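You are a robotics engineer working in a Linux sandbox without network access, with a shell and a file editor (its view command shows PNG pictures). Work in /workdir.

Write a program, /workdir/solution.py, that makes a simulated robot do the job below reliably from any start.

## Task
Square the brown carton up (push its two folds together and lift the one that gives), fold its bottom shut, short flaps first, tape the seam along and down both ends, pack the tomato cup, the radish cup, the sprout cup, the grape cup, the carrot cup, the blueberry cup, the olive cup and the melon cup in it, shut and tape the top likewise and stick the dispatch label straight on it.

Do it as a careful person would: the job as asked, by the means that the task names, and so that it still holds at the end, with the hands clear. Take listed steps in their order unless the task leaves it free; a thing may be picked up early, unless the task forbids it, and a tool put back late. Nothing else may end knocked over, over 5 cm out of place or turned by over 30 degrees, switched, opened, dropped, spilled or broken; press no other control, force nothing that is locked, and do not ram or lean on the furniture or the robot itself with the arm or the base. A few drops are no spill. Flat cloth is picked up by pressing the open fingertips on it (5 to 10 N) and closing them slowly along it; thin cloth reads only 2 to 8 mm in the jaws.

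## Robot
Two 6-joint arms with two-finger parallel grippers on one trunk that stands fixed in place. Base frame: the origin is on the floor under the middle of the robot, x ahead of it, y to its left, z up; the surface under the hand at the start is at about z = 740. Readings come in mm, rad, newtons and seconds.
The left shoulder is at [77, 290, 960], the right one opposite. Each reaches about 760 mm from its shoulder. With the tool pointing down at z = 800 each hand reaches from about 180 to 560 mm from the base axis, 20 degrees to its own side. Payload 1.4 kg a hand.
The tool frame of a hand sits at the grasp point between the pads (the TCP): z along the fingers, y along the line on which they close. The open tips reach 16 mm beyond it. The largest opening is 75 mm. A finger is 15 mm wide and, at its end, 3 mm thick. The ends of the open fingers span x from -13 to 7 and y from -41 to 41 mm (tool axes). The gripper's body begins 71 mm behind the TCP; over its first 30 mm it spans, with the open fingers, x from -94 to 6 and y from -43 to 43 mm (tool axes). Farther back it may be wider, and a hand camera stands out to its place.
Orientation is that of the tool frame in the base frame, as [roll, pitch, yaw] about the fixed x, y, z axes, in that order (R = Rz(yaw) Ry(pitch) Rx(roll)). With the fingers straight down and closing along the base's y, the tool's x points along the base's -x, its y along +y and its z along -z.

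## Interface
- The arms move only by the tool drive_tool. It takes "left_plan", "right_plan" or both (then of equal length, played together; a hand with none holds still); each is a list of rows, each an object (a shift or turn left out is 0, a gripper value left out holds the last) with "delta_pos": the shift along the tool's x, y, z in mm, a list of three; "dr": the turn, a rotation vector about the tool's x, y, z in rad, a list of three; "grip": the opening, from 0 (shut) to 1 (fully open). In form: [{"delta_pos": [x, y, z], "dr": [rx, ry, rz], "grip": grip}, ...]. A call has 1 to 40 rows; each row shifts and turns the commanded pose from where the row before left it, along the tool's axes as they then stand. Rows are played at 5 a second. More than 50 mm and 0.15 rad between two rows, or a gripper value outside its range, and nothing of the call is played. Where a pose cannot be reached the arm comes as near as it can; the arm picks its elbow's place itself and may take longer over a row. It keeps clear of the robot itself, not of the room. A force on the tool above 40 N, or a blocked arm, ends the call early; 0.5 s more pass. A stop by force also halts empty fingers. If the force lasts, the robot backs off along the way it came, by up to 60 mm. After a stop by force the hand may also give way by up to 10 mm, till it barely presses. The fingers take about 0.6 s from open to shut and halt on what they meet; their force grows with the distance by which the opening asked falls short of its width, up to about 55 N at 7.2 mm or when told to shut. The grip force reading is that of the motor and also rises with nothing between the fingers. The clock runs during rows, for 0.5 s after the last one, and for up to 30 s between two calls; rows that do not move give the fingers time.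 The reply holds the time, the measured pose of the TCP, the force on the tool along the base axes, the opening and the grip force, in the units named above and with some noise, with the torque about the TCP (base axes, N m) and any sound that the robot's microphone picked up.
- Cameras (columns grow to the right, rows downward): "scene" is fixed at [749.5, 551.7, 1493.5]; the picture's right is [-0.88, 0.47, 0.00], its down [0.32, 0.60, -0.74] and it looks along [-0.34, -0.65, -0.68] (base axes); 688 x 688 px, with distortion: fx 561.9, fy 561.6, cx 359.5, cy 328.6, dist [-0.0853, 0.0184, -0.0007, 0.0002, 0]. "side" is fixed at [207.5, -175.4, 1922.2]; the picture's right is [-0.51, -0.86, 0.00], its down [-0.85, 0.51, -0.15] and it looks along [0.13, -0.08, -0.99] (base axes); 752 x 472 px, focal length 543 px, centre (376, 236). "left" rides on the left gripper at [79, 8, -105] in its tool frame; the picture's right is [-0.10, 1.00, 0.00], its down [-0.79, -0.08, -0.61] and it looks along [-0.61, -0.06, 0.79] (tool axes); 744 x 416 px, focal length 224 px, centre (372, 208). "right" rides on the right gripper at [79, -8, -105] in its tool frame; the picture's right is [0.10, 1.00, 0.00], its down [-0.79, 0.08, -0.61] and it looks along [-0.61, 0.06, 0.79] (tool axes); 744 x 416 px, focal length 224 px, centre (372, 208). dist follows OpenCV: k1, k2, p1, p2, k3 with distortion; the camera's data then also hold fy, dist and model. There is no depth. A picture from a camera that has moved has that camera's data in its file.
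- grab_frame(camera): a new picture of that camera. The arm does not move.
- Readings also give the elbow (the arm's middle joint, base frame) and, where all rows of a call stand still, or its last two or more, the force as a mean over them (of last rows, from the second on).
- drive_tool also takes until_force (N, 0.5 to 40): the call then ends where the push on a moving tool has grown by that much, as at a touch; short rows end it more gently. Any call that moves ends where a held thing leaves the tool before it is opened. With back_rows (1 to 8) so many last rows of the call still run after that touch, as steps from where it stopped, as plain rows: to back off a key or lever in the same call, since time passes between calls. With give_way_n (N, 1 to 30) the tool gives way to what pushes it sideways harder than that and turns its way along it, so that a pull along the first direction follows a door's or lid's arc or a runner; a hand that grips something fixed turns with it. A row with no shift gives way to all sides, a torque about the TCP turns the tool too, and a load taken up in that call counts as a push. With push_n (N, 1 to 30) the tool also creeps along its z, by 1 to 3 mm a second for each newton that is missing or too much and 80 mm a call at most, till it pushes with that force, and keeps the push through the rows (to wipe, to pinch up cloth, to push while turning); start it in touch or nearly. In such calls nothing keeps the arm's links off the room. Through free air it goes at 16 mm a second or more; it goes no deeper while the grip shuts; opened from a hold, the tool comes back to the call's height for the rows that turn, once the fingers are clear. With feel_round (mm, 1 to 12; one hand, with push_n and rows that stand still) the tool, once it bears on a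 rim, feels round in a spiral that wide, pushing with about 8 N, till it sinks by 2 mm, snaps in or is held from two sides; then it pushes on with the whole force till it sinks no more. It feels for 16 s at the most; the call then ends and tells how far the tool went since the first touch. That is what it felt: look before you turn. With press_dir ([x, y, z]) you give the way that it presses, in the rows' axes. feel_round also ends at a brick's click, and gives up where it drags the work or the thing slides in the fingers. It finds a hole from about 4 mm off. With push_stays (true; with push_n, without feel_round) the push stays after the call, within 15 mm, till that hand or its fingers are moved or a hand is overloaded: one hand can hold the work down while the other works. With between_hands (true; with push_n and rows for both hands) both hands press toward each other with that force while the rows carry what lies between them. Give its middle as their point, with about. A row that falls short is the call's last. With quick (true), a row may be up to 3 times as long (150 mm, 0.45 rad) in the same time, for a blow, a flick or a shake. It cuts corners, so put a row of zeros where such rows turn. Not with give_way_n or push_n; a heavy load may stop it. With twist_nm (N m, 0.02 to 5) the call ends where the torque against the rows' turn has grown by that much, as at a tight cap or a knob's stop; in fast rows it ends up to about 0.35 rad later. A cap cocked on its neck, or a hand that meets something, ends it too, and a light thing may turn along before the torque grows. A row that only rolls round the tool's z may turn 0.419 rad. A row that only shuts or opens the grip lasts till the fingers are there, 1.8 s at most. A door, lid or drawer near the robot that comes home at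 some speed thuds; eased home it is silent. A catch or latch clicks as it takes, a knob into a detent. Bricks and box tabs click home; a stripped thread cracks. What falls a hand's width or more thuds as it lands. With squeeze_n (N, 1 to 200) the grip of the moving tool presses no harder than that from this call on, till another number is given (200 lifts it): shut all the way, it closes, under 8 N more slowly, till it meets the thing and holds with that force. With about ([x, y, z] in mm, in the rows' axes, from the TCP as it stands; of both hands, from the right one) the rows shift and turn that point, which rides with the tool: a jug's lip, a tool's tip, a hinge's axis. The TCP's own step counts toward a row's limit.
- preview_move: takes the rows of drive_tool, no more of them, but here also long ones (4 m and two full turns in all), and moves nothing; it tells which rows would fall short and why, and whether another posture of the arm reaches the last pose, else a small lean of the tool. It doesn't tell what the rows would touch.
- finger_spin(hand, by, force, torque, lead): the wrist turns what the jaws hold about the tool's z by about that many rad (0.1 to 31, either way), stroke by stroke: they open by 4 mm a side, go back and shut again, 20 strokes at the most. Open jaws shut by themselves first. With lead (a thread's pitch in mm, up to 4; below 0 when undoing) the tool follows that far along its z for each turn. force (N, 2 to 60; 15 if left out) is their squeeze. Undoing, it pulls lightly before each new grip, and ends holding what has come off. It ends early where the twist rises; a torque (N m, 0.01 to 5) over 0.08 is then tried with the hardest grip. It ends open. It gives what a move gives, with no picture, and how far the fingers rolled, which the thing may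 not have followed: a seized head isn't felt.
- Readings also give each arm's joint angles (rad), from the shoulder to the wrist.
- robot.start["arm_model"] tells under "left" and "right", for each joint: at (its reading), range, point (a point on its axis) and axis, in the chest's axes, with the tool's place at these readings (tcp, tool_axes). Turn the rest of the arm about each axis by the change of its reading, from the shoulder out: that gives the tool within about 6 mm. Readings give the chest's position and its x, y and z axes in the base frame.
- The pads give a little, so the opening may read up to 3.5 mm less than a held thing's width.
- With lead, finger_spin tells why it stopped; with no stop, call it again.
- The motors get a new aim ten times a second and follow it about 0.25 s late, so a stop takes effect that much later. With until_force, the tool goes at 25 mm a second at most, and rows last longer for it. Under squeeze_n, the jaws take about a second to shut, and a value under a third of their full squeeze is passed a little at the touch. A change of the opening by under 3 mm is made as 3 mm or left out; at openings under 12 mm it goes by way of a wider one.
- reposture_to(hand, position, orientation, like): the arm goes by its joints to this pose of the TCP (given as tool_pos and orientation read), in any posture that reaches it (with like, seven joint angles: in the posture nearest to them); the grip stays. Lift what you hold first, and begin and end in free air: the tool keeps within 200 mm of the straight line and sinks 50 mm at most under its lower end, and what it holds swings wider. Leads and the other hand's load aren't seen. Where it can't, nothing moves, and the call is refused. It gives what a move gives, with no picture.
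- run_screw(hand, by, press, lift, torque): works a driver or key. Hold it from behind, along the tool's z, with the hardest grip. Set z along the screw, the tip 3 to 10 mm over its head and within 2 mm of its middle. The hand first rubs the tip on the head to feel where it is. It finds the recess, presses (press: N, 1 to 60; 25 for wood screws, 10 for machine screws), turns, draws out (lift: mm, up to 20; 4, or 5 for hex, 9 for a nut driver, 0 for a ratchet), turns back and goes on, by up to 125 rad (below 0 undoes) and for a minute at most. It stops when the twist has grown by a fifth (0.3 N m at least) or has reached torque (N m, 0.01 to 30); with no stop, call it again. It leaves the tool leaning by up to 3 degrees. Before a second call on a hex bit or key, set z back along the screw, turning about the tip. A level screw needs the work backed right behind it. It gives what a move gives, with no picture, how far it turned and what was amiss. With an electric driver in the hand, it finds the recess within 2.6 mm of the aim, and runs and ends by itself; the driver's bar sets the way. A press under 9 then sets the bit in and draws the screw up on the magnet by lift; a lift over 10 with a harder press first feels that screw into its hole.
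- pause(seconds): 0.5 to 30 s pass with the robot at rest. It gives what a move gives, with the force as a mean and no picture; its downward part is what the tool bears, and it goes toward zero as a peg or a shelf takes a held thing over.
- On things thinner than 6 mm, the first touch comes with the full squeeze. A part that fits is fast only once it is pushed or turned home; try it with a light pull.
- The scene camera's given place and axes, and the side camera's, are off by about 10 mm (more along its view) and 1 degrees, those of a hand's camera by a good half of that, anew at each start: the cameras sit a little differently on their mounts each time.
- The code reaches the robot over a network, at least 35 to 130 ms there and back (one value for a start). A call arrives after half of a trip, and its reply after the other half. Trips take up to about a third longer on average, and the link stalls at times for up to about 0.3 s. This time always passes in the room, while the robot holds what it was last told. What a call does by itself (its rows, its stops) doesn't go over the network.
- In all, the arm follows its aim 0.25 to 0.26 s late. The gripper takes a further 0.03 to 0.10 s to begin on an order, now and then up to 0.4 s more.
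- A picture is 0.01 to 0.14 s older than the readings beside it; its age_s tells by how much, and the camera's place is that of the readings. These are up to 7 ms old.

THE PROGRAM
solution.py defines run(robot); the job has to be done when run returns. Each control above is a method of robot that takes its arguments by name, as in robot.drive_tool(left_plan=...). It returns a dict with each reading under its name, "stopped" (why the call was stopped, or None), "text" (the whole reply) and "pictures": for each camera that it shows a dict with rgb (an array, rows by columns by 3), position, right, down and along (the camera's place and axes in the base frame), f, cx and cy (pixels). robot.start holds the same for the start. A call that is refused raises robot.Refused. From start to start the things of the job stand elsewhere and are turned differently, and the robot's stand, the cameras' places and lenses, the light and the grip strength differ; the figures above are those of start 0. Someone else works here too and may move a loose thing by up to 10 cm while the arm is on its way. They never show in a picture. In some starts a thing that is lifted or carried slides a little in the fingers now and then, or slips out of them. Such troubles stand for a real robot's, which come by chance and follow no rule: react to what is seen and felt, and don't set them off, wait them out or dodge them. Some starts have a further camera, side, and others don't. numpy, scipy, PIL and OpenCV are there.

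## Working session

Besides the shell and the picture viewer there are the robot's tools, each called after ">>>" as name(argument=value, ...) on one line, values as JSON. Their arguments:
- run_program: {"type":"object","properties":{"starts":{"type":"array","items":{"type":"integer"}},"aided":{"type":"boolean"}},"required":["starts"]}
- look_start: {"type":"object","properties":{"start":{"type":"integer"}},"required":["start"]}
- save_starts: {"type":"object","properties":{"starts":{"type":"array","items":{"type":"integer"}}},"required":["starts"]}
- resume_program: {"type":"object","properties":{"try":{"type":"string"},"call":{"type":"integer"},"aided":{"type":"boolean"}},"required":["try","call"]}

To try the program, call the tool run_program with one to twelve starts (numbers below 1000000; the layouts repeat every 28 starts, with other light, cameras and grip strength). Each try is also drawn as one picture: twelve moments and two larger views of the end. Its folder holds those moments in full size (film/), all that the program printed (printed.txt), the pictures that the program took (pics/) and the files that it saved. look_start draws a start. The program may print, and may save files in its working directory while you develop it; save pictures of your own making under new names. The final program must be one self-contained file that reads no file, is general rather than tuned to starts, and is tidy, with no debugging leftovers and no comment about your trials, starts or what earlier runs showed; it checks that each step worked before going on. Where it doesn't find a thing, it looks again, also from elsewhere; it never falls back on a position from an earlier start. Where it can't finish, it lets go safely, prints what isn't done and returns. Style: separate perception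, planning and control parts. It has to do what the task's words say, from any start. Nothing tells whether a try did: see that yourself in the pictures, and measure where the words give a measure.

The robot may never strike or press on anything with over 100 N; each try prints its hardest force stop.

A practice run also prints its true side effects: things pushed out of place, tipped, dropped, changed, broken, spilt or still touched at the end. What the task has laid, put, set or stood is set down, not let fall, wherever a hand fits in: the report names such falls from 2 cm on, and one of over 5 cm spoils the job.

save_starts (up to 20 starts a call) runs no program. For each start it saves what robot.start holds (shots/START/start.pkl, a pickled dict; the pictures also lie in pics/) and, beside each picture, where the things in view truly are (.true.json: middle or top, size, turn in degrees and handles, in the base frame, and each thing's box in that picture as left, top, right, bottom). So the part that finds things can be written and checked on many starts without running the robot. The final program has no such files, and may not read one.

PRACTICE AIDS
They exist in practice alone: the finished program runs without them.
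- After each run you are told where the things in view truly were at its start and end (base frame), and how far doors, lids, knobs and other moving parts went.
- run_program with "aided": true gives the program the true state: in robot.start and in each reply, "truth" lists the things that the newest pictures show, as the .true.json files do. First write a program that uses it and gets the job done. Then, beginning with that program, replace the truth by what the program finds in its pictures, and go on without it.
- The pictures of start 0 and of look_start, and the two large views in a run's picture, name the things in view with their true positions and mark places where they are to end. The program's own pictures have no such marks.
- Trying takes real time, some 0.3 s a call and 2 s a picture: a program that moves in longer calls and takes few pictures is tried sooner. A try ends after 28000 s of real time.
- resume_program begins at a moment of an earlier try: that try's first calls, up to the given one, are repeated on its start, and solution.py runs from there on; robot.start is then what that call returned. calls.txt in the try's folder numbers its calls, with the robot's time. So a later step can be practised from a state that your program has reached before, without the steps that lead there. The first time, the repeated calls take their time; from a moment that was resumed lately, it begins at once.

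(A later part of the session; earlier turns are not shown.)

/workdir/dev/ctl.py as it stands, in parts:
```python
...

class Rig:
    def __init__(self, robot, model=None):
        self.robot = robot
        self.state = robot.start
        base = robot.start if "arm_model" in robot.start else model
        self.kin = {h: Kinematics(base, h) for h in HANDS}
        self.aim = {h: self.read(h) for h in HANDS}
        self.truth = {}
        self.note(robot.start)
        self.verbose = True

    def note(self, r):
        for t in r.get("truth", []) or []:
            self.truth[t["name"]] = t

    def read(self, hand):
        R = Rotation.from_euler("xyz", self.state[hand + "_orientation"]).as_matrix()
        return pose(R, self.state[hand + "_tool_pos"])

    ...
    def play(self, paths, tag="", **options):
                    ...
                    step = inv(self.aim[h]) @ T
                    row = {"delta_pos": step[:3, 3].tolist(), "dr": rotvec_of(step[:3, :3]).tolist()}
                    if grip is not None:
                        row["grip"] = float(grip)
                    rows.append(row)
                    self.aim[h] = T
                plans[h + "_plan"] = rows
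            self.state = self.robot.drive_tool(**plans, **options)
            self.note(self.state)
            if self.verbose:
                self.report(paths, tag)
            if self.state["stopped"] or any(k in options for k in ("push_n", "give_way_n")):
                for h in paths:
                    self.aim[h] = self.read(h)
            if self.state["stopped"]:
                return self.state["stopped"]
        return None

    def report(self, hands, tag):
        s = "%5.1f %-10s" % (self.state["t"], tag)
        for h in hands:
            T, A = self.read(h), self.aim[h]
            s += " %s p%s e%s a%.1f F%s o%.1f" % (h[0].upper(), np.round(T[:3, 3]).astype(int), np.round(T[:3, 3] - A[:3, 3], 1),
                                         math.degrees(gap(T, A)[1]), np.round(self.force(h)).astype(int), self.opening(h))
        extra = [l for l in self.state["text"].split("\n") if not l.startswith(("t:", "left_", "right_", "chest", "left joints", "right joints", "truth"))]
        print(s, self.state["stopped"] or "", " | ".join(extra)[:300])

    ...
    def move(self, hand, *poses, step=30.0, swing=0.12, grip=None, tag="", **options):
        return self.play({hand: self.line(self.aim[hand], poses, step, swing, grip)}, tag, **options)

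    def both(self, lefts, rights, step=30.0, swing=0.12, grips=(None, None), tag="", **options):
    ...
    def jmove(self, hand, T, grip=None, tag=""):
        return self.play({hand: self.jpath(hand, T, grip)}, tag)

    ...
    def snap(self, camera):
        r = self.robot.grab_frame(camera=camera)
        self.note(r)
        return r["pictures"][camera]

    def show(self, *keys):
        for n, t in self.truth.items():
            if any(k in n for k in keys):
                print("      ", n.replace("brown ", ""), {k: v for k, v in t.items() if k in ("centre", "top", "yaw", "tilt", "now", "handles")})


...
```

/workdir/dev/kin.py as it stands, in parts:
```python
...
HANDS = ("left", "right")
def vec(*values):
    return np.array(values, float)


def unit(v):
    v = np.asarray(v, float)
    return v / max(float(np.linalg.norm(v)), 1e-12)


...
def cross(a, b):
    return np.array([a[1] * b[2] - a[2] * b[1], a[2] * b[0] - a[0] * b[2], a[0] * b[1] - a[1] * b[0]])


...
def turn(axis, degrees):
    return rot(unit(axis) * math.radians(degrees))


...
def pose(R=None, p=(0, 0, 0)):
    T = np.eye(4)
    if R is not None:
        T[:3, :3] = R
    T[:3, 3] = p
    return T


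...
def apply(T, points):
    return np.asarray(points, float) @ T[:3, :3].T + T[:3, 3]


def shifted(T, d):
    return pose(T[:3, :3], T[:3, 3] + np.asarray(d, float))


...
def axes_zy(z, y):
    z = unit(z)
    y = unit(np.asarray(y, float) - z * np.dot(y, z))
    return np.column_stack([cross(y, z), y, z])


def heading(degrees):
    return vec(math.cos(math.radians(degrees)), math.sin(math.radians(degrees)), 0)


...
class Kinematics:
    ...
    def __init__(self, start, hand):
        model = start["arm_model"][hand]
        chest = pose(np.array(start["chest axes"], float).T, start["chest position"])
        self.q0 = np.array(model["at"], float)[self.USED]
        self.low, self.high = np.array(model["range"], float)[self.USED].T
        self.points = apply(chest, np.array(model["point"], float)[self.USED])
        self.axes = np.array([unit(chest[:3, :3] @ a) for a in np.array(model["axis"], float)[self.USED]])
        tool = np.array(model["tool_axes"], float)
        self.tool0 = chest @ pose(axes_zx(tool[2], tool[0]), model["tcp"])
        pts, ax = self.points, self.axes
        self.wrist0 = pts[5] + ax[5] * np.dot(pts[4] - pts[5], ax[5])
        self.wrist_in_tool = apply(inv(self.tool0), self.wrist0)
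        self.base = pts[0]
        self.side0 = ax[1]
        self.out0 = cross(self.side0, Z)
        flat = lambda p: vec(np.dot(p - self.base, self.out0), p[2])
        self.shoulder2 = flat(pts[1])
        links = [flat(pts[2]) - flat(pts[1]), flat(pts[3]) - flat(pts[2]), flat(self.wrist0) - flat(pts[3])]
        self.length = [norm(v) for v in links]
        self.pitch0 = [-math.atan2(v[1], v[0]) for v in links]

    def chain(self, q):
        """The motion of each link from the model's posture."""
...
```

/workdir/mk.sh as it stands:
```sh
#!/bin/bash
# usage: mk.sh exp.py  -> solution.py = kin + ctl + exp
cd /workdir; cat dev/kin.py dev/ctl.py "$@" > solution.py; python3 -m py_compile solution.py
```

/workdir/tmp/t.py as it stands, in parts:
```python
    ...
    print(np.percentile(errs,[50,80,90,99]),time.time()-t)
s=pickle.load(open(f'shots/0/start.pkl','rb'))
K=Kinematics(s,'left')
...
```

View /workdir/tmp/m.png

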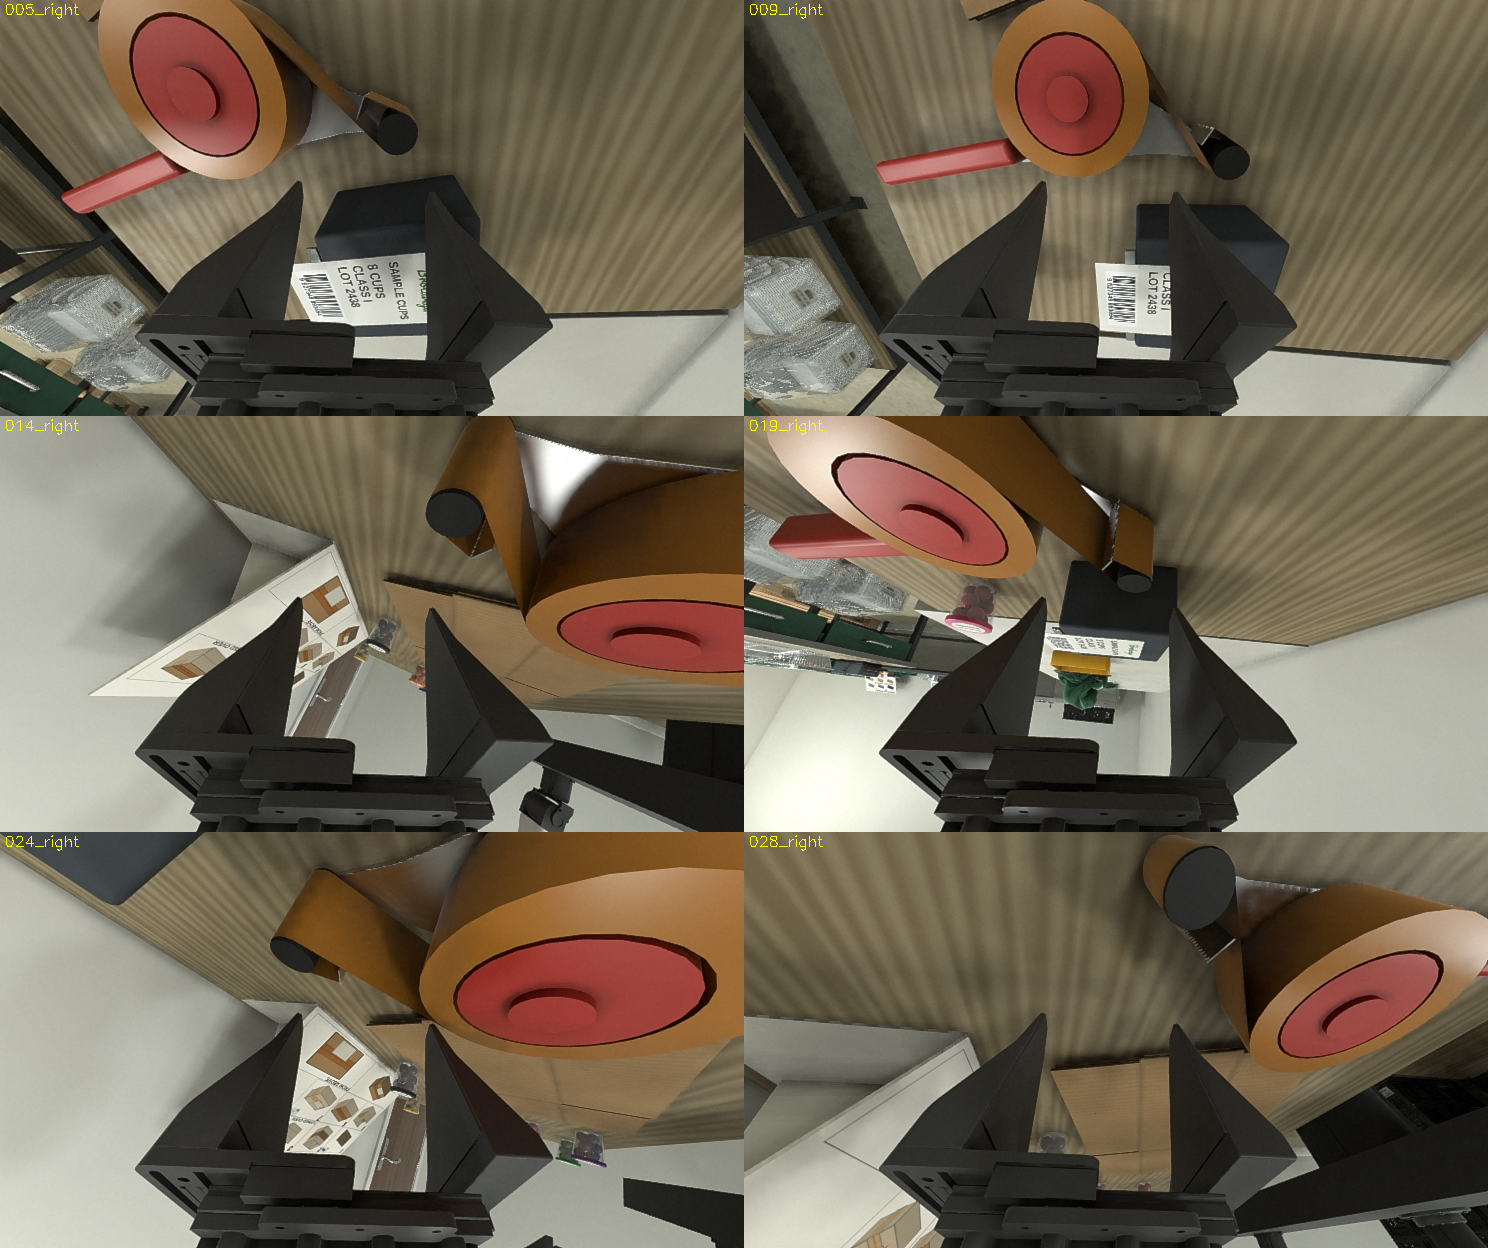

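```bash
cd /workdir; ls runs/004_start8/pics/*.png | tail -4; python3 -c "
import cv2,numpy as np,glob
f=sorted(glob.glob('runs/004_start8/pics/*left.png'))[-1]
a=cv2.imread(f)
b=cv2.resize(cv2.imread('runs/004_start8/pics/009_right.png')[:210,110:540],None,fx=3,fy=3,interpolation=cv2.INTER_CUBIC)
a=cv2.resize(a[::-1,::-1],None,fx=1.73,fy=1.73,interpolation=cv2.INTER_CUBIC)
W=max(a.shape[1],b.shape[1])
p=lambda i:np.pad(i,((0,0),(0,W-i.shape[1]),(0,0)))
cv2.imwrite('tmp/m.png',np.vstack([p(a),p(b)]))
"
```

```text
runs/004_start8/pics/028_right.png
runs/004_start8/pics/033_right.png
runs/004_start8/pics/037_right.png
runs/004_start8/pics/042_left.png
```

View /workdir/tmp/m.png

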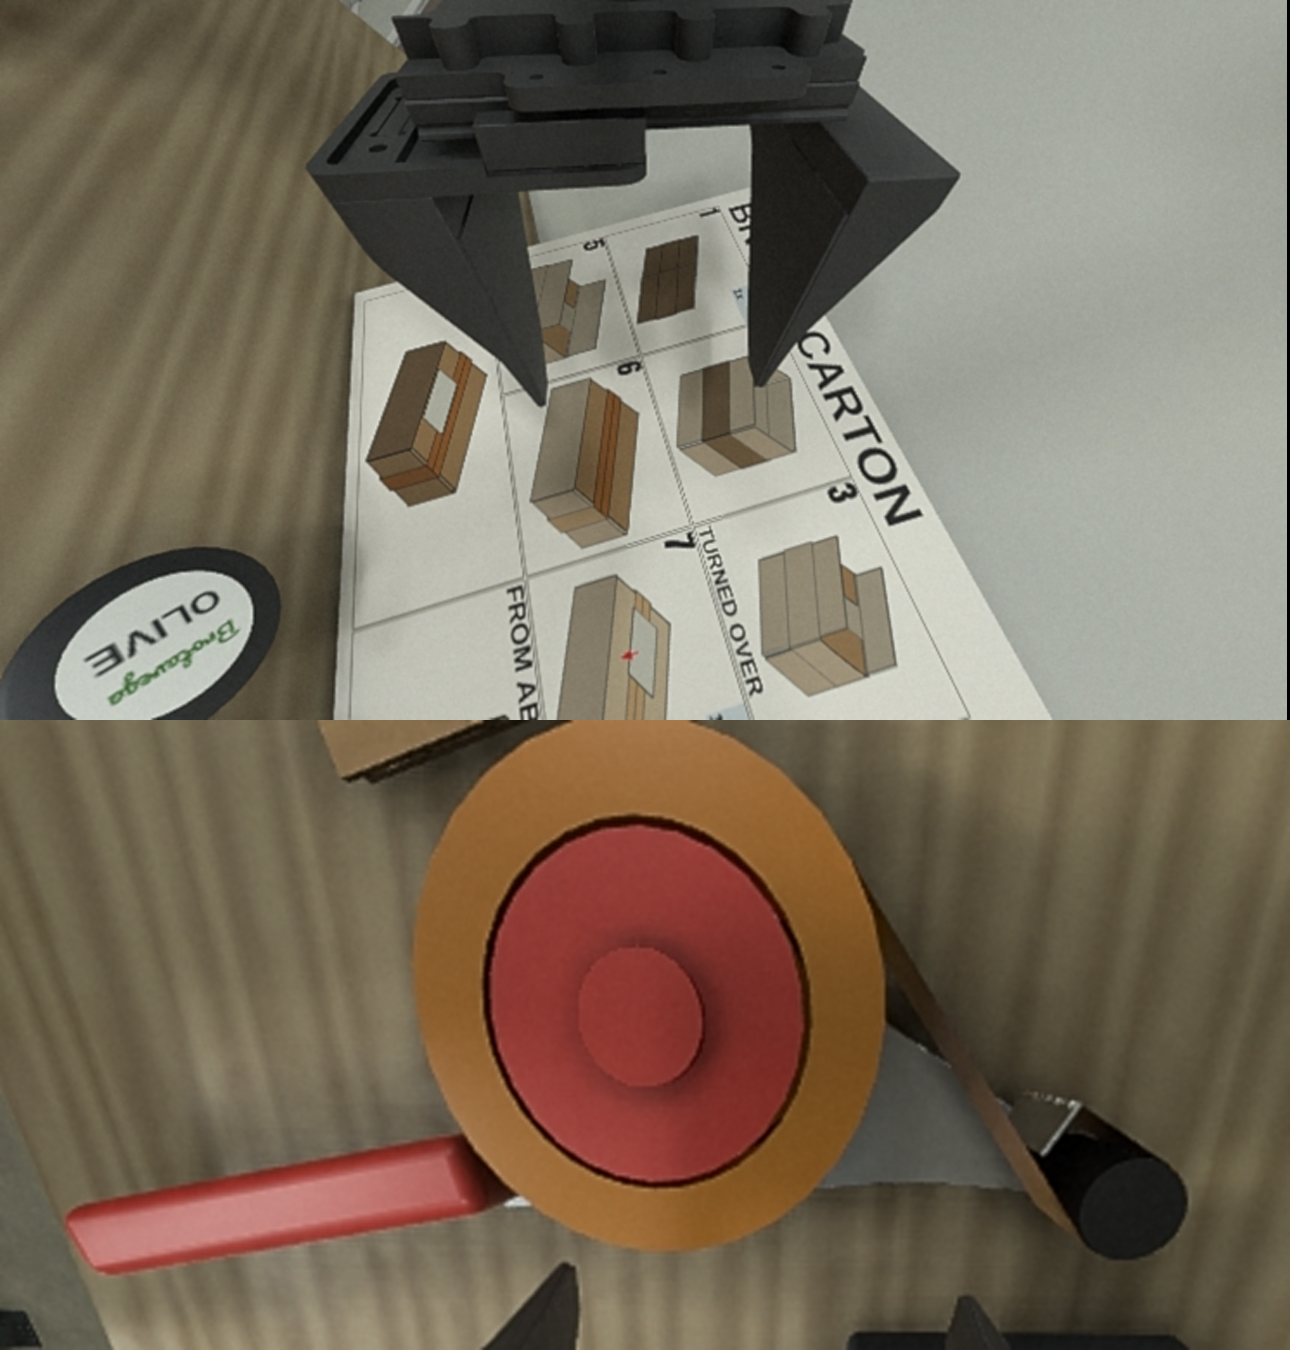

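```bash
cd /workdir; cat >> dev/ctl.py <<'EOF'


def carton_truth(g):
    """Dev only: frame of the front wall for a carton that lies on it."""
    t = g.truth["brown carton"]
    return vec(*t["centre"]), heading(t["yaw"]), heading(t["yaw"] + 90)


def angles(g, cams=("scene",)):
    g.truth = {k: v for k, v in g.truth.items() if "carton" not in k}
    for c in cams:
        g.snap(c)
    print("      ", " ".join("%s=%d" % ("".join(w[0] for w in n.split()[2:]) + n.split()[2][1], t["now"]) for n, t in g.truth.items() if "now" in t),
          {k: g.truth["brown carton"][k] for k in ("centre", "yaw", "tilt")} if "brown carton" in g.truth else "")
EOF
cat > dev/e2.py <<'EOF'
def run(robot):
    g=Rig(robot)
    g.show('carton')
    c,ex,ey=vec(435,65,740),-Y,X
    A=c-125*ex; B=c+125*ex; C=B+170*ex
    def tool(tip,z):
        R=axes_zy(z,Y)
        return pose(R,tip-R@vec(-3,0,16))
    zl=unit(ex*0.25-Z); zr=unit(-ex*0.35-Z)
    g.both([tool(A-ex*12+Z*150,zl)],[tool(C+ex*12+Z*150,zr)],grips=(0,0))
    g.both([tool(A-ex*12+Z*15,zl)],[tool(C+ex*12+Z*15,zr)])
    for z in (10,5,0,-5,-10,-15):
        g.both([tool(A-ex*12+Z*z,zl)],[tool(C+ex*12+Z*z,zr)],tag='z%d'%z)
    g.both([tool(A-ex*12+Z*10,zl)],[tool(C+ex*12+Z*10,zr)])
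    g.snap('left');g.snap('right');g.snap('scene')
EOF
./mk.sh dev/e2.py
```

```text
(no output)
```

>>> run_program(starts=[11], aided=true)

```text
start 11: the program ran to its end; ended at 11 s after 12 calls; force stops 0; side effects: none; picture: runs/005_start11/film.png
truly, at the start (base frame, mm): brown carton middle [435.0, 65.0, 742.0], turned -90.0 degrees; tomato cup middle [408.0, 251.0, 770.0], turned 72.0 degrees; brown carton inside top [393.0, 65.0, 828.0], turned -90.0 degrees; radish cup middle [323.0, -532.0, 770.0], turned 174.0 degrees; sprout cup middle [404.0, 373.0, 770.0], turned 97.0 degrees; grape cup middle [504.0, 273.0, 770.0], turned 157.0 degrees; carrot cup middle [660.0, 352.0, 770.0], turned 110.0 degrees; blueberry cup middle [569.0, 384.0, 770.0], turned 164.0 degrees; olive cup middle [620.0, 210.0, 770.0], turned -94.0 degrees; melon cup middle [778.0, 278.0, 770.0], turned -145.0 degrees; dispatch label middle [510.0, -475.0, 815.0], turned -90.0 degrees; brown carton back bottom flap middle [344.0, -105.0, 752.0], turned to 0.0 degrees (shut 90.0, open 0.0); brown carton front bottom flap middle [344.0, 65.0, 742.0], turned to 0.0 degrees (shut 90.0, open 0.0); brown carton left bottom flap middle [348.0, 105.0, 749.0], turned to 0.0 degrees (shut 90.0, open 0.0); brown carton back wall middle [435.0, -105.0, 752.0], turned to 178.0 degrees (shut 90.0, open 0.0); brown carton left wall middle [435.0, 105.0, 749.0], turned to 2.0 degrees (shut 90.0, open 0.0)
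truly, at the end (base frame, mm): brown carton middle [435.0, 65.0, 742.0], turned -90.0 degrees; tomato cup middle [405.0, 253.0, 770.0], turned 72.0 degrees; brown carton inside top [393.0, 65.0, 828.0], turned -90.0 degrees; radish cup middle [323.0, -532.0, 770.0], turned 174.0 degrees; sprout cup middle [404.0, 373.0, 770.0], turned 97.0 degrees; grape cup middle [504.0, 274.0, 770.0], turned 157.0 degrees; carrot cup middle [660.0, 352.0, 770.0], turned 110.0 degrees; blueberry cup middle [569.0, 384.0, 770.0], turned 164.0 degrees; olive cup middle [620.0, 210.0, 770.0], turned -94.0 degrees; melon cup middle [778.0, 278.0, 770.0], turned -145.0 degrees; dispatch label middle [510.0, -475.0, 815.0], turned -90.0 degrees; red tape gun middle [454.0, -345.0, 769.0], turned 6.0 degrees; brown carton right wall middle [435.0, -145.0, 745.0], turned to 2.0 degrees (shut 90.0, open 0.0); brown carton left wall middle [435.0, 105.0, 749.0], turned to 2.0 degrees (shut 90.0, open 0.0); brown carton right bottom flap middle [348.0, -145.0, 745.0], turned to -0.0 degrees (shut 90.0, open 0.0); brown carton left bottom flap middle [348.0, 105.0, 749.0], turned to 0.0 degrees (shut 90.0, open 0.0)
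truly, parts that move: brown carton back bottom flap turns from 90 (shut) to 0 (open) degrees: 0 at the start, 0 to 0 on the way, 0 at the end; brown carton front bottom flap turns from 90 (shut) to 0 (open) degrees: 0 at the start, 0 to 0 on the way, 0 at the end; brown carton left bottom flap turns from 90 (shut) to 0 (open) degrees: 0 at the start, 0 to 0 on the way, 0 at the end; brown carton back wall turns from 90 (shut) to 0 (open) degrees: 178 at the start, 178 to 178 on the way, 178 at the end; brown carton left wall turns from 90 (shut) to 0 (open) degrees: 2 at the start, 2 to 2 on the way, 2 at the end; brown carton left top flap turns from 90 (shut) to 0 (open) degrees: 0 at the start, 0 to 0 on the way, 0 at the end; brown carton right wall turns from 90 (shut) to 0 (open) degrees: 2 at the start, 2 to 2 on the way, 2 at the end; brown carton right bottom flap turns from 90 (shut) to 0 (open) degrees: -0 at the start, -0 to -0 on the way, -0 at the end
       carton {'centre': [435.0, 65.0, 742.0], 'yaw': -90.0, 'tilt': 0}
       carton inside {'top': [393.0, 65.0, 828.0], 'yaw': -90.0}
       carton back bottom flap {'centre': [344.0, -105.0, 752.0], 'handles': [[309.0, -145.0, 752.0]], 'now': 0.0}
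       carton front bottom flap {'centre': [344.0, 65.0, 742.0], 'handles': [[309.0, 106.0, 742.0]], 'now': 0.0}
       carton left bottom flap {'centre': [348.0, 105.0, 749.0], 'handles': [[313.0, 78.0, 750.0]], 'now': 0.0}
       carton back wall {'centre': [435.0, -105.0, 752.0], 'now': 178.0}
       carton left wall {'centre': [435.0, 105.0, 749.0], 'now': 2.0}
  3.2            L p[434 208 905] e[ 1.8  2.1 -0.2] a0.6 F[-7  1 -2] o0.0 R p[ 431 -250  904] e[-1.1 -2.7 -0.8] a0.6 F[-6  0  1] o0.0  
  4.9            L p[432 207 772] e[-0.2  1.   1.4] a0.6 F[-1  0  3] o0.0 R p[ 433 -249  771] e[ 0.7 -1.8  1.3] a0.5 F[0 0 3] o0.0  
  5.7 z10        L p[432 207 766] e[-0.3  1.1  1. ] a0.5 F[0 0 3] o0.0 R p[ 432 -246  768] e[-0.2  0.8  3.1] a0.6 F[2 0 4] o0.0  
  6.6 z5         L p[432 207 761] e[-0.3  1.   0.3] a0.5 F[-4  1  2] o0.0 R p[ 431 -243  765] e[-0.8  4.3  4.6] a1.5 F[-5  2  6] o0.0  
  7.4 z0         L p[432 207 757] e[0.  1.1 1.3] a0.5 F[-2  0  2] o0.0 R p[ 433 -243  761] e[0.6 3.9 5.9] a1.5 F[-5  2  8] o0.0  
  8.2 z-5        L p[432 207 755] e[0.2 0.8 4.1] a0.4 F[-4  1  8] o0.0 R p[ 433 -242  759] e[0.9 5.7 8.8] a2.0 F[ 0  2 12] o0.0  
  9.0 z-10       L p[432 206 754] e[-0.2  0.2  8.1] a0.5 F[-2  3 16] o0.0 R p[ 433 -241  756] e[ 1.2  6.6 10.6] a2.8 F[ 1  1 13] o0.0  
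  9.8 z-15       L p[431 206 752] e[-0.6  0.3 11.8] a0.8 F[ 0  2 24] o0.0 R p[ 433 -239  755] e[ 0.9  8.2 14.6] a3.5 F[ 1  0 22] o0.0  
 10.8            L p[430 204 764] e[-1.9 -1.4 -1.9] a0.6 F[ 8 -1 -4] o0.0 R p[ 431 -246  765] e[-0.6  1.5 -0.1] a1.0 F[-1 -1 -3] o0.0
```

```bash
cd /workdir; python3 mont.py last left,right,scene 2 1
```

```text
runs/005_start11 3 (1376, 1488, 3)
```

View /workdir/tmp/m.png

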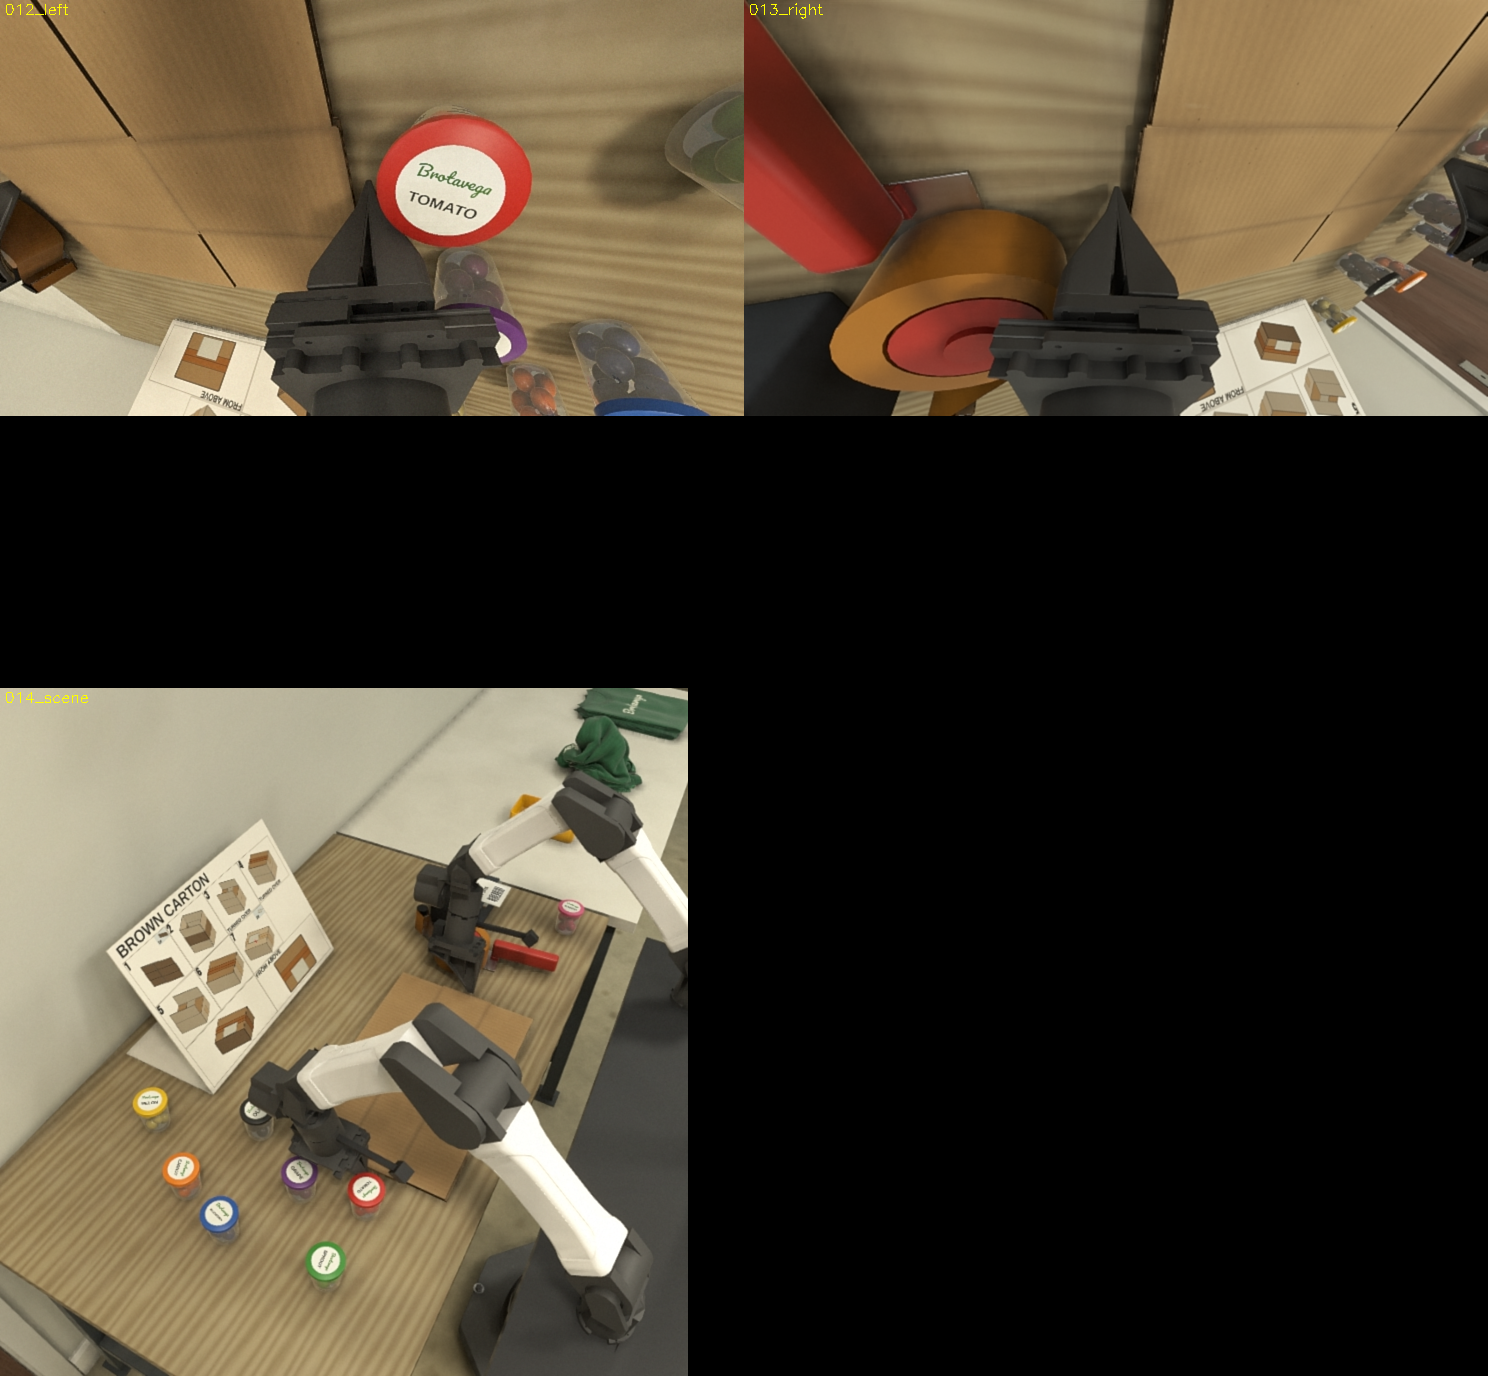

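```bash
cd /workdir; cat > dev/e2.py <<'EOF'
def run(robot):
    g=Rig(robot)
    c,ex,ey=vec(435,65,740),-Y,X
    A=c-125*ex; B=c+125*ex; C=B+170*ex
    def tool(tip,z):
        R=axes_zy(z,Y)
        return pose(R,tip-R@vec(-3,0,16))
    zl=unit(ex*0.1-Z); zr=unit(-ex*0.1-Z)
    g.both([tool(A-ex*10+Z*150,zl)],[tool(C+ex*12+Z*150,zr)],grips=(0,0))
    g.both([tool(A-ex*10+Z*15,zl)],[tool(C+ex*12+Z*15,zr)])
    g.both([tool(A-ex*10+Z*0,zl)],[tool(C+ex*12+Z*0,zr)])
    zl2=unit(ex*0.35-Z); zr2=unit(-ex*0.35-Z)
    for d in (0,5,10):
        g.both([tool(A+ex*d+Z*0,zl)],[tool(C-ex*d+Z*0,zr)],step=4,tag='in%d'%d)
    angles(g)
    for th,tl,tr in ((5,5,5),(10,8,10),(20,10,15),(40,20,20),(60,30,20),(80,40,20),(90,45,20),(110,55,10)):
        a=math.radians(th)
        zl=turn(ey,0)@unit(ex*math.tan(math.radians(tl))-Z); zr=unit(-ex*math.tan(math.radians(tr))-Z)
        P=B+170*(ex*math.cos(a)+Z*math.sin(a))-Z*5-ex*(10 if th<30 else 0)
        if th>=40: P=B+150*(ex*math.cos(a)+Z*math.sin(a))
        g.both([tool(A+ex*(10 if th<30 else 0)+Z*0,zl)],[tool(P,zr)],step=8,tag='th%d'%th)
        angles(g)
    g.move('right',shifted(g.aim['right'],ex*100+Z*20),step=10)
    angles(g)
    g.move('right',shifted(g.aim['right'],ex*60+Z*20),step=10)
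    angles(g)
EOF
./mk.sh dev/e2.py
```

```text
(no output)
```

>>> run_program(starts=[11], aided=true)

```text
start 11: the program ran to its end; ended at 29 s after 27 calls; force stops 0; side effects: none; picture: runs/006_start11/film.png
truly, at the start (base frame, mm): brown carton middle [435.0, 65.0, 742.0], turned -90.0 degrees; tomato cup middle [408.0, 251.0, 770.0], turned 72.0 degrees; brown carton inside top [393.0, 65.0, 828.0], turned -90.0 degrees; radish cup middle [323.0, -532.0, 770.0], turned 174.0 degrees; sprout cup middle [404.0, 373.0, 770.0], turned 97.0 degrees; grape cup middle [504.0, 273.0, 770.0], turned 157.0 degrees; carrot cup middle [660.0, 352.0, 770.0], turned 110.0 degrees; blueberry cup middle [569.0, 384.0, 770.0], turned 164.0 degrees; olive cup middle [620.0, 210.0, 770.0], turned -94.0 degrees; melon cup middle [778.0, 278.0, 770.0], turned -145.0 degrees; dispatch label middle [510.0, -475.0, 815.0], turned -90.0 degrees; brown carton back bottom flap middle [344.0, -105.0, 752.0], turned to 0.0 degrees (shut 90.0, open 0.0); brown carton front bottom flap middle [344.0, 65.0, 742.0], turned to 0.0 degrees (shut 90.0, open 0.0); brown carton left bottom flap middle [348.0, 105.0, 749.0], turned to 0.0 degrees (shut 90.0, open 0.0); brown carton back wall middle [435.0, -105.0, 752.0], turned to 178.0 degrees (shut 90.0, open 0.0); brown carton left wall middle [435.0, 105.0, 749.0], turned to 2.0 degrees (shut 90.0, open 0.0)
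truly, at the end (base frame, mm): brown carton middle [437.0, 66.0, 742.0], turned -89.0 degrees; tomato cup middle [405.0, 256.0, 770.0], turned 81.0 degrees; brown carton inside top [395.0, 66.0, 828.0], turned -89.0 degrees; radish cup middle [323.0, -532.0, 770.0], turned 174.0 degrees; sprout cup middle [404.0, 373.0, 770.0], turned 97.0 degrees; grape cup middle [520.0, 327.0, 764.0], turned 171.0 degrees; carrot cup middle [660.0, 352.0, 770.0], turned 110.0 degrees; blueberry cup middle [569.0, 384.0, 770.0], turned 164.0 degrees; olive cup middle [620.0, 210.0, 770.0], turned -94.0 degrees; melon cup middle [778.0, 278.0, 770.0], turned -145.0 degrees; dispatch label middle [510.0, -475.0, 815.0], turned -90.0 degrees; brown carton left wall middle [436.0, 123.0, 794.0], turned to 35.2 degrees (shut 90.0, open 0.0); brown carton left top flap middle [524.0, 124.0, 794.0], turned to 0.0 degrees (shut 90.0, open 0.0); brown carton left bottom flap middle [349.0, 122.0, 794.0], turned to -0.1 degrees (shut 90.0, open 0.0); brown carton back wall middle [438.0, -72.0, 843.0], turned to 144.8 degrees (shut 90.0, open 0.0); brown carton right wall middle [439.0, -129.0, 791.0], turned to 35.2 degrees (shut 90.0, open 0.0)
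truly, parts that move: brown carton back bottom flap turns from 90 (shut) to 0 (open) degrees: 0 at the start, 0 to 0 on the way, 0 at the end; brown carton front bottom flap turns from 90 (shut) to 0 (open) degrees: 0 at the start, 0 to 0.4 on the way, 0.4 at the end; brown carton left bottom flap turns from 90 (shut) to 0 (open) degrees: 0 at the start, -0.1 to 0 on the way, -0.1 at the end; brown carton back wall turns from 90 (shut) to 0 (open) degrees: 178 at the start, 72.9 to 178 on the way, 144.8 at the end; brown carton left wall turns from 90 (shut) to 0 (open) degrees: 2 at the start, 2 to 107.1 on the way, 35.2 at the end; brown carton left top flap turns from 90 (shut) to 0 (open) degrees: 0 at the start, 0 to 0 on the way, 0 at the end; brown carton right bottom flap turns from 90 (shut) to 0 (open) degrees: -0 at the start, -0 to -0 on the way, -0 at the end; brown carton right top flap turns from 90 (shut) to 0 (open) degrees: -0 at the start, -0 to -0 on the way, -0 at the end
R p[ 432 -229  757] e[ 0.4 -2.7  1.4] a0.4 F[-4 -2  1] o0.0  
  9.0 in10       L p[433 187 756] e[1.2 5.6 0.6] a1.2 F[-4  4  3] o0.0 R p[ 433 -228  757] e[ 0.6 -6.7  0.8] a1.5 F[ 2 -3  2] o0.0  
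       lwe=2 lbfe=0 ltfe=0 bwa=178 {'centre': [435.0, 67.0, 742.0], 'yaw': -90.0, 'tilt': 0}
 10.2 th5        L p[433 187 756] e[1.1 5.6 0.5] a1.3 F[-2  3  3] o0.0 R p[ 431 -228  763] e[-1.  -7.3 -2.5] a1.7 F[ 0 -3 -3] o0.0  
       lwe=2 lbfe=0 ltfe=0 bwa=178 {'centre': [434.0, 67.0, 743.0], 'yaw': -90.0, 'tilt': 1}
 11.6 th10       L p[433 188 756] e[1.2 6.1 0.5] a1.8 F[6 1 2] o0.0 R p[ 432 -227  778] e[-0.2 -7.1 -2.3] a2.4 F[ 4 -3 -2] o0.0  
       lwe=2 lbfe=0 ltfe=0 bwa=178 {'centre': [434.0, 68.0, 748.0], 'yaw': -90.0, 'tilt': 3}
 13.1 th20       L p[433 189 756] e[1.3 6.5 0.2] a1.8 F[7 1 4] o0.0 R p[ 430 -225  805] e[ -1.7 -11.3  -3.8] a3.6 F[ 4 -3 -3] o0.0  
       lwe=2 lbfe=0 ltfe=0 bwa=178 {'centre': [434.0, 68.0, 756.0], 'yaw': -90.0, 'tilt': 6}
 15.2 th40       L p[433 203 755] e[0.8 7.3 0.4] a2.3 F[-5  4  5] o0.0 R p[ 428 -206  845] e[ -3.6 -26.   -6.8] a7.1 F[ 6 -9  0] o0.0  
       lwe=2 lbfe=0 ltfe=0 bwa=178 {'centre': [434.0, 80.0, 768.0], 'yaw': -91.0, 'tilt': 12}
 17.6 th60       L p[436 222 753] e[ 4.2 23.9 -1.1] a8.4 F[-1  5 21] o0.0 R p[ 426 -177  877] e[ -6.5 -36.7  -8.1] a9.9 F[  2 -14   2] o0.0  
       lwe=2 lbfe=0 ltfe=0 bwa=177 fbfr=0 {'centre': [435.0, 99.0, 778.0], 'yaw': -92.0, 'tilt': 16}
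 19.7 th80       L p[436 216 758] e[ 3.7 15.4  5.9] a5.5 F[-5 10 34] o0.0 R p[ 420 -125  898] e[-12.  -33.9  -4.4] a9.6 F[ -3 -10  10] o0.0  
       lwe=64 lbfe=0 ltfe=0 rbfi=0 bwa=115 {'centre': [437.0, 85.0, 750.0], 'yaw': -94.0, 'tilt': 4}
 21.3 th90       L p[430 203 751] e[-1.8  1.4 -0.2] a0.7 F[-5 -1  3] o0.0 R p[431 -71 905] e[-1.1 -5.5 -0.2] a1.3 F[-7 -5  0] o0.0  
       lwe=86 rbfi=0 ltfe=0 lbfe=0 bwa=93 {'centre': [432.0, 66.0, 742.0], 'yaw': -90.0, 'tilt': 1}
 23.5 th110      L p[432 206 749] e[-0.3  2.6 -0.6] a1.4 F[-5 -1  5] o0.0 R p[432 -16 896] e[-0.3 -4.8 -0.5] a0.9 F[-9 -7 -3] o0.0  
       lwe=107 rbfi=0 rtfi=0 ltfe=0 lbfe=0 {'centre': [436.0, 66.0, 743.0], 'yaw': -90.0, 'tilt': 1}
 26.4            R p[ 431 -113  915] e[-1.2 -1.3 -2.1] a0.9 F[6 2 1] o0.0  
       lwe=72 ltfe=0 lbfe=0 rbfi=0 bwa=107 {'centre': [437.0, 66.0, 742.0], 'yaw': -90.0, 'tilt': 0}
 28.6            R p[ 433 -172  936] e[ 1.  -0.7 -0.8] a0.5 F[7 2 1] o0.0  
       lwe=35 ltfe=0 lbfe=0 bwa=144 bbfa=0 {'centre': [437.0, 66.0, 742.0], 'yaw': -89.0, 'tilt': 0}
```

```bash
cd /workdir; python3 - <<'EOF'
import pickle
s=pickle.load(open('shots/0/start.pkl','rb'))
m={k:s[k] for k in ('arm_model','chest axes','chest position')}
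src=open('dev/ctl.py').read()
src=src.replace("base = robot.start if \"arm_model\" in robot.start else model","base = robot.start if \"arm_model\" in robot.start else MODEL")
src=src.replace("class Rig:","MODEL = %r\n\n\nclass Rig:"%m)
open('dev/ctl.py','w').write(src)
EOF
cat > dev/e2.py <<'EOF'
def run(robot):
    g=Rig(robot)
    c,ex,ey=vec(435,65,740),-Y,X
    A=c-125*ex; B=c+125*ex; C=B+170*ex
    def tool(tip,tilt):
        R=axes_zy(ex*math.sin(math.radians(tilt))-Z*math.cos(math.radians(tilt)),Y)
        return pose(R,tip-R@vec(-3,0,16))
    g.both([tool(A-ex*10+Z*150,5)],[tool(C+ex*12+Z*150,-5)],grips=(0,0))
    g.both([tool(A-ex*10+Z*15,5),tool(A-ex*10+Z*0,5)],[tool(C+ex*12+Z*15,-5),tool(C+ex*12+Z*0,-5)])
    g.both([tool(A+ex*10,8)],[tool(C-ex*10,-8)],step=5)
    g.both([tool(A+ex*10,8)],[tool(C-ex*10+Z*25,-8)],step=5)
    for d in (15,20,25,30,35,40,45,50):
        g.both([tool(A+ex*d,d*0.3+5)],[tool(C-ex*d+Z*25,-d*.3-5)],step=5,tag='in%d'%d)
        angles(g)
        if g.truth['brown carton left wall']['now']>10: break
    A0=A.copy()
    for th,sh,tl in ((40,50,15),(60,70,25),(80,90,35),(100,110,50),(115,120,60)):
        a=math.radians(th)
        A=A0+ex*sh; B=A+250*ex
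        P=B+150*(ex*math.cos(a)+Z*math.sin(a))
        g.both([tool(A+Z*(3 if tl<40 else 12),tl)],[tool(P,-20)],step=12,tag='th%d'%th)
        angles(g)
EOF
./mk.sh dev/e2.py
```

```text
(no output)
```

>>> run_program(starts=[11], aided=true)

```text
start 11: the program ran to its end; ended at 25 s after 30 calls; force stops 2, the hardest at 45 N; side effects: cup gun was pushed out of place; cup carton is still touched; cup carton left is still touched; picture: runs/007_start11/film.png
truly, at the start (base frame, mm): brown carton middle [435.0, 65.0, 742.0], turned -90.0 degrees; tomato cup middle [408.0, 251.0, 770.0], turned 72.0 degrees; brown carton inside top [393.0, 65.0, 828.0], turned -90.0 degrees; radish cup middle [323.0, -532.0, 770.0], turned 174.0 degrees; sprout cup middle [404.0, 373.0, 770.0], turned 97.0 degrees; grape cup middle [504.0, 273.0, 770.0], turned 157.0 degrees; carrot cup middle [660.0, 352.0, 770.0], turned 110.0 degrees; blueberry cup middle [569.0, 384.0, 770.0], turned 164.0 degrees; olive cup middle [620.0, 210.0, 770.0], turned -94.0 degrees; melon cup middle [778.0, 278.0, 770.0], turned -145.0 degrees; dispatch label middle [510.0, -475.0, 815.0], turned -90.0 degrees; brown carton back bottom flap middle [344.0, -105.0, 752.0], turned to 0.0 degrees (shut 90.0, open 0.0); brown carton front bottom flap middle [344.0, 65.0, 742.0], turned to 0.0 degrees (shut 90.0, open 0.0); brown carton left bottom flap middle [348.0, 105.0, 749.0], turned to 0.0 degrees (shut 90.0, open 0.0); brown carton back wall middle [435.0, -105.0, 752.0], turned to 178.0 degrees (shut 90.0, open 0.0); brown carton left wall middle [435.0, 105.0, 749.0], turned to 2.0 degrees (shut 90.0, open 0.0)
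truly, at the end (base frame, mm): brown carton middle [426.0, -29.0, 742.0], turned -90.0 degrees; tomato cup middle [408.0, 251.0, 770.0], turned 72.0 degrees; brown carton inside top [384.0, -29.0, 829.0], turned -90.0 degrees; radish cup middle [323.0, -532.0, 770.0], turned 174.0 degrees; sprout cup middle [404.0, 373.0, 770.0], turned 97.0 degrees; grape cup middle [504.0, 273.0, 770.0], turned 157.0 degrees; carrot cup middle [660.0, 352.0, 770.0], turned 110.0 degrees; blueberry cup middle [569.0, 384.0, 770.0], turned 164.0 degrees; olive cup middle [620.0, 210.0, 770.0], turned -94.0 degrees; melon cup middle [778.0, 278.0, 770.0], turned -145.0 degrees; dispatch label middle [512.0, -488.0, 815.0], turned -86.0 degrees; brown carton left wall middle [426.0, 11.0, 749.0], turned to 2.1 degrees (shut 90.0, open 0.0); brown carton left top flap middle [514.0, 10.0, 749.0], turned to 0.3 degrees (shut 90.0, open 0.0); brown carton left bottom flap middle [339.0, 12.0, 749.0], turned to 0.3 degrees (shut 90.0, open 0.0); brown carton back wall middle [425.0, -199.0, 752.0], turned to 177.9 degrees (shut 90.0, open 0.0); brown carton front top flap middle [517.0, -30.0, 742.0], turned to 0.1 degrees (shut 90.0, open 0.0)
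truly, parts that move: brown carton back bottom flap turns from 90 (shut) to 0 (open) degrees: 0 at the start, 0 to 0 on the way, 0 at the end; brown carton front bottom flap turns from 90 (shut) to 0 (open) degrees: 0 at the start, 0 to 0 on the way, 0 at the end; brown carton left bottom flap turns from 90 (shut) to 0 (open) degrees: 0 at the start, 0 to 0.3 on the way, 0.3 at the end; brown carton back wall turns from 90 (shut) to 0 (open) degrees: 178 at the start, 177.9 to 178 on the way, 177.9 at the end; brown carton left wall turns from 90 (shut) to 0 (open) degrees: 2 at the start, 2 to 2.1 on the way, 2.1 at the end; brown carton left top flap turns from 90 (shut) to 0 (open) degrees: 0 at the start, 0 to 0.3 on the way, 0.3 at the end; brown carton front top flap turns from 90 (shut) to 0 (open) degrees: 0.1 at the start, 0.1 to 0.1 on the way, 0.1 at the end
 F[  2 -11   0] o0.0  
       lwe=2 lbfe=0 ltfe=0 bwa=178 {'centre': [434.0, 67.0, 747.0], 'yaw': -90.0, 'tilt': 3}
 15.0 in45       L p[431 185 755] e[-0.9 34.6 -0.5] a9.7 F[ 5 12 14] o0.0 R p[ 430 -225  774] e[ -1.9 -35.   -5.9] a10.1 F[ -5 -12   2] o0.0  
       lwe=2 lbfe=0 ltfe=0 bwa=178 {'centre': [434.0, 67.0, 747.0], 'yaw': -90.0, 'tilt': 2}
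 16.0 in50       L p[431 184 754] e[-1.  38.8 -0.6] a11.1 F[ 1 14 15] o0.0 R p[ 429 -225  772] e[ -3.  -39.2  -7.7] a11.5 F[  5 -14  -1] o0.0  
       lwe=2 lbfe=0 ltfe=0 bwa=178 {'centre': [434.0, 67.0, 746.0], 'yaw': -90.0, 'tilt': 2}
 18.3 th40       L p[431 168 756] e[-1.1 23.6 -2.5] a6.5 F[-6  9  4] o0.0 R p[ 431 -240  848] e[-0.7 -9.1 -3.7] a2.6 F[ 0 -2 -3] o0.0  
       lwe=2 lbfe=0 ltfe=0 bwa=177 {'centre': [434.0, 51.0, 768.0], 'yaw': -90.0, 'tilt': 12}
 19.8 th60       L p[430 167 754] e[-1.8 39.9 -3. ] a11.3 F[ 5 16 19] o0.0 R p[ 431 -229  879] e[ -0.9 -18.1  -5.6] a4.6 F[ 5 -6  0] o0.0  
       lwe=2 lbfe=0 ltfe=0 bwa=177 {'centre': [434.0, 53.0, 778.0], 'yaw': -90.0, 'tilt': 17}
 21.2 th80       L p[429 173 756] e[-2.9 63.8 -0.5] a19.7 F[-3  4 10] o0.2 R p[ 428 -228  888] e[ -3.6 -46.  -15.1] a9.1 F[ 1 -1  0] o0.0 stopped in row 3 (left hand): the force on the tool passed its limit at 45 N (the readings are from after the stop); the commanded pose is now the measured one stops so far: 1, the hardest at 45 N | stopped in row 3 (left hand): the force on the tool passed its limit at 45 N (the readings are from after the stop); the commanded pose is now the measured one
       lwe=2 lbfe=0 ltfe=0 fbfr=0 {'centre': [432.0, 45.0, 742.0], 'yaw': -91.0, 'tilt': 0}
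 23.4 th100      L p[429 106 755] e[-2.8 13.5 -7.3] a3.9 F[-2 20 12] o0.0 R p[ 433 -146  906] e[0.9 3.2 3.3] a1.0 F[-6 -1 -1] o0.0  stops so far: 1, the hardest at 45 N
       lwe=2 ltfe=0 lbfe=0 bwa=178 ftfr=0 {'centre': [426.0, -21.0, 742.0], 'yaw': -90.0, 'tilt': 0}
 24.9 th115      L p[430 103 754] e[-2.1 19.  -5.7] a6.1 F[5 8 2] o0.0 R p[ 433 -123  897] e[ 0.6 -0.8  6.4] a1.2 F[2 1 0] o0.0 stopped in row 3 (left hand): the force on the tool passed its limit at 40 N (the readings are from after the stop); the commanded pose is now the measured one stops so far: 2, the hardest at 45 N | stopped in row 3 (left hand): the force on the tool passed its limit at 40 N (the readings are from after the stop); the commanded pose is now the measured one
       lwe=2 ltfe=0 lbfe=0 bwa=177 ftfr=0 {'centre': [426.0, -29.0, 742.0], 'yaw': -90.0, 'tilt': 0}
```

```bash
cd /workdir; python3 - <<'EOF'
src=open('dev/ctl.py').read()
src=src.replace("""            self.note(self.state)
            if self.verbose:""","""            self.note(self.state)
            with open("log.txt", "a") as f:
                f.write(repr({"tag": tag, "aim": {h: self.aim[h].tolist() for h in HANDS}, "s": {k: v for k, v in self.state.items() if k not in ("pictures", "text")}}) + "\\n")
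            if self.verbose:""")
src=src.replace('''("t:", "left_", "right_", "chest",''','''("t:", "left_", "right_", "stops so", "stopped in", "chest",''')
src=src.replace('''print(s, self.state["stopped"] or "", " | ".join(extra)[:300])''','''print(s, (self.state["stopped"] or "")[:90], " | ".join(extra)[:200])''')
open('dev/ctl.py','w').write(src)
EOF
cat >> dev/kin.py <<'EOF'

    def jacobian(self, q, point):
        """Rows: the motion (mm) of a point of the hand and its turn, for a turn of each joint."""
        J = np.zeros((6, 6))
        for k, T in enumerate(self.chain(q)):
            axis = T[:3, :3] @ self.axes[k]
            J[:3, k], J[3:, k] = cross(axis, point - apply(T, self.points[k])), axis
        return J
EOF
cat > dev/e3.py <<'EOF'
def run(robot):
    g=Rig(robot)
    def tool(tip,z,y=Y):
        R=axes_zy(z,y)
        return pose(R,tip-R@vec(-3,0,16))
    g.jmove('left',tool(vec(300,300,950),-Z),grip=0)
    # press on the flat carton with the right hand in several postures, load it sideways
    for tip,z,y in ((vec(400,-130,752),-Z,Y),(vec(450,-100,752),vec(1,0.3,-1),Y),(vec(330,-150,752),vec(-0.3,0.5,-1),vec(1,1,0))):
        g.jmove('right',tool(tip+Z*80,z,y),grip=0)
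        for d in ([0,0,10],[0,0,-3],[0,0,-8],[0,0,-14],[0,0,-20],[10,0,-20],[20,0,-20],[0,0,-20],[-20,0,-20],[0,0,-20],[0,15,-20],[0,-15,-20],[0,0,-10],[0,0,10],[0,0,80]):
            g.move('right',tool(tip+np.array(d),z,y),tag=str(d))
EOF
./mk.sh dev/e3.py
```

```text
(no output)
```

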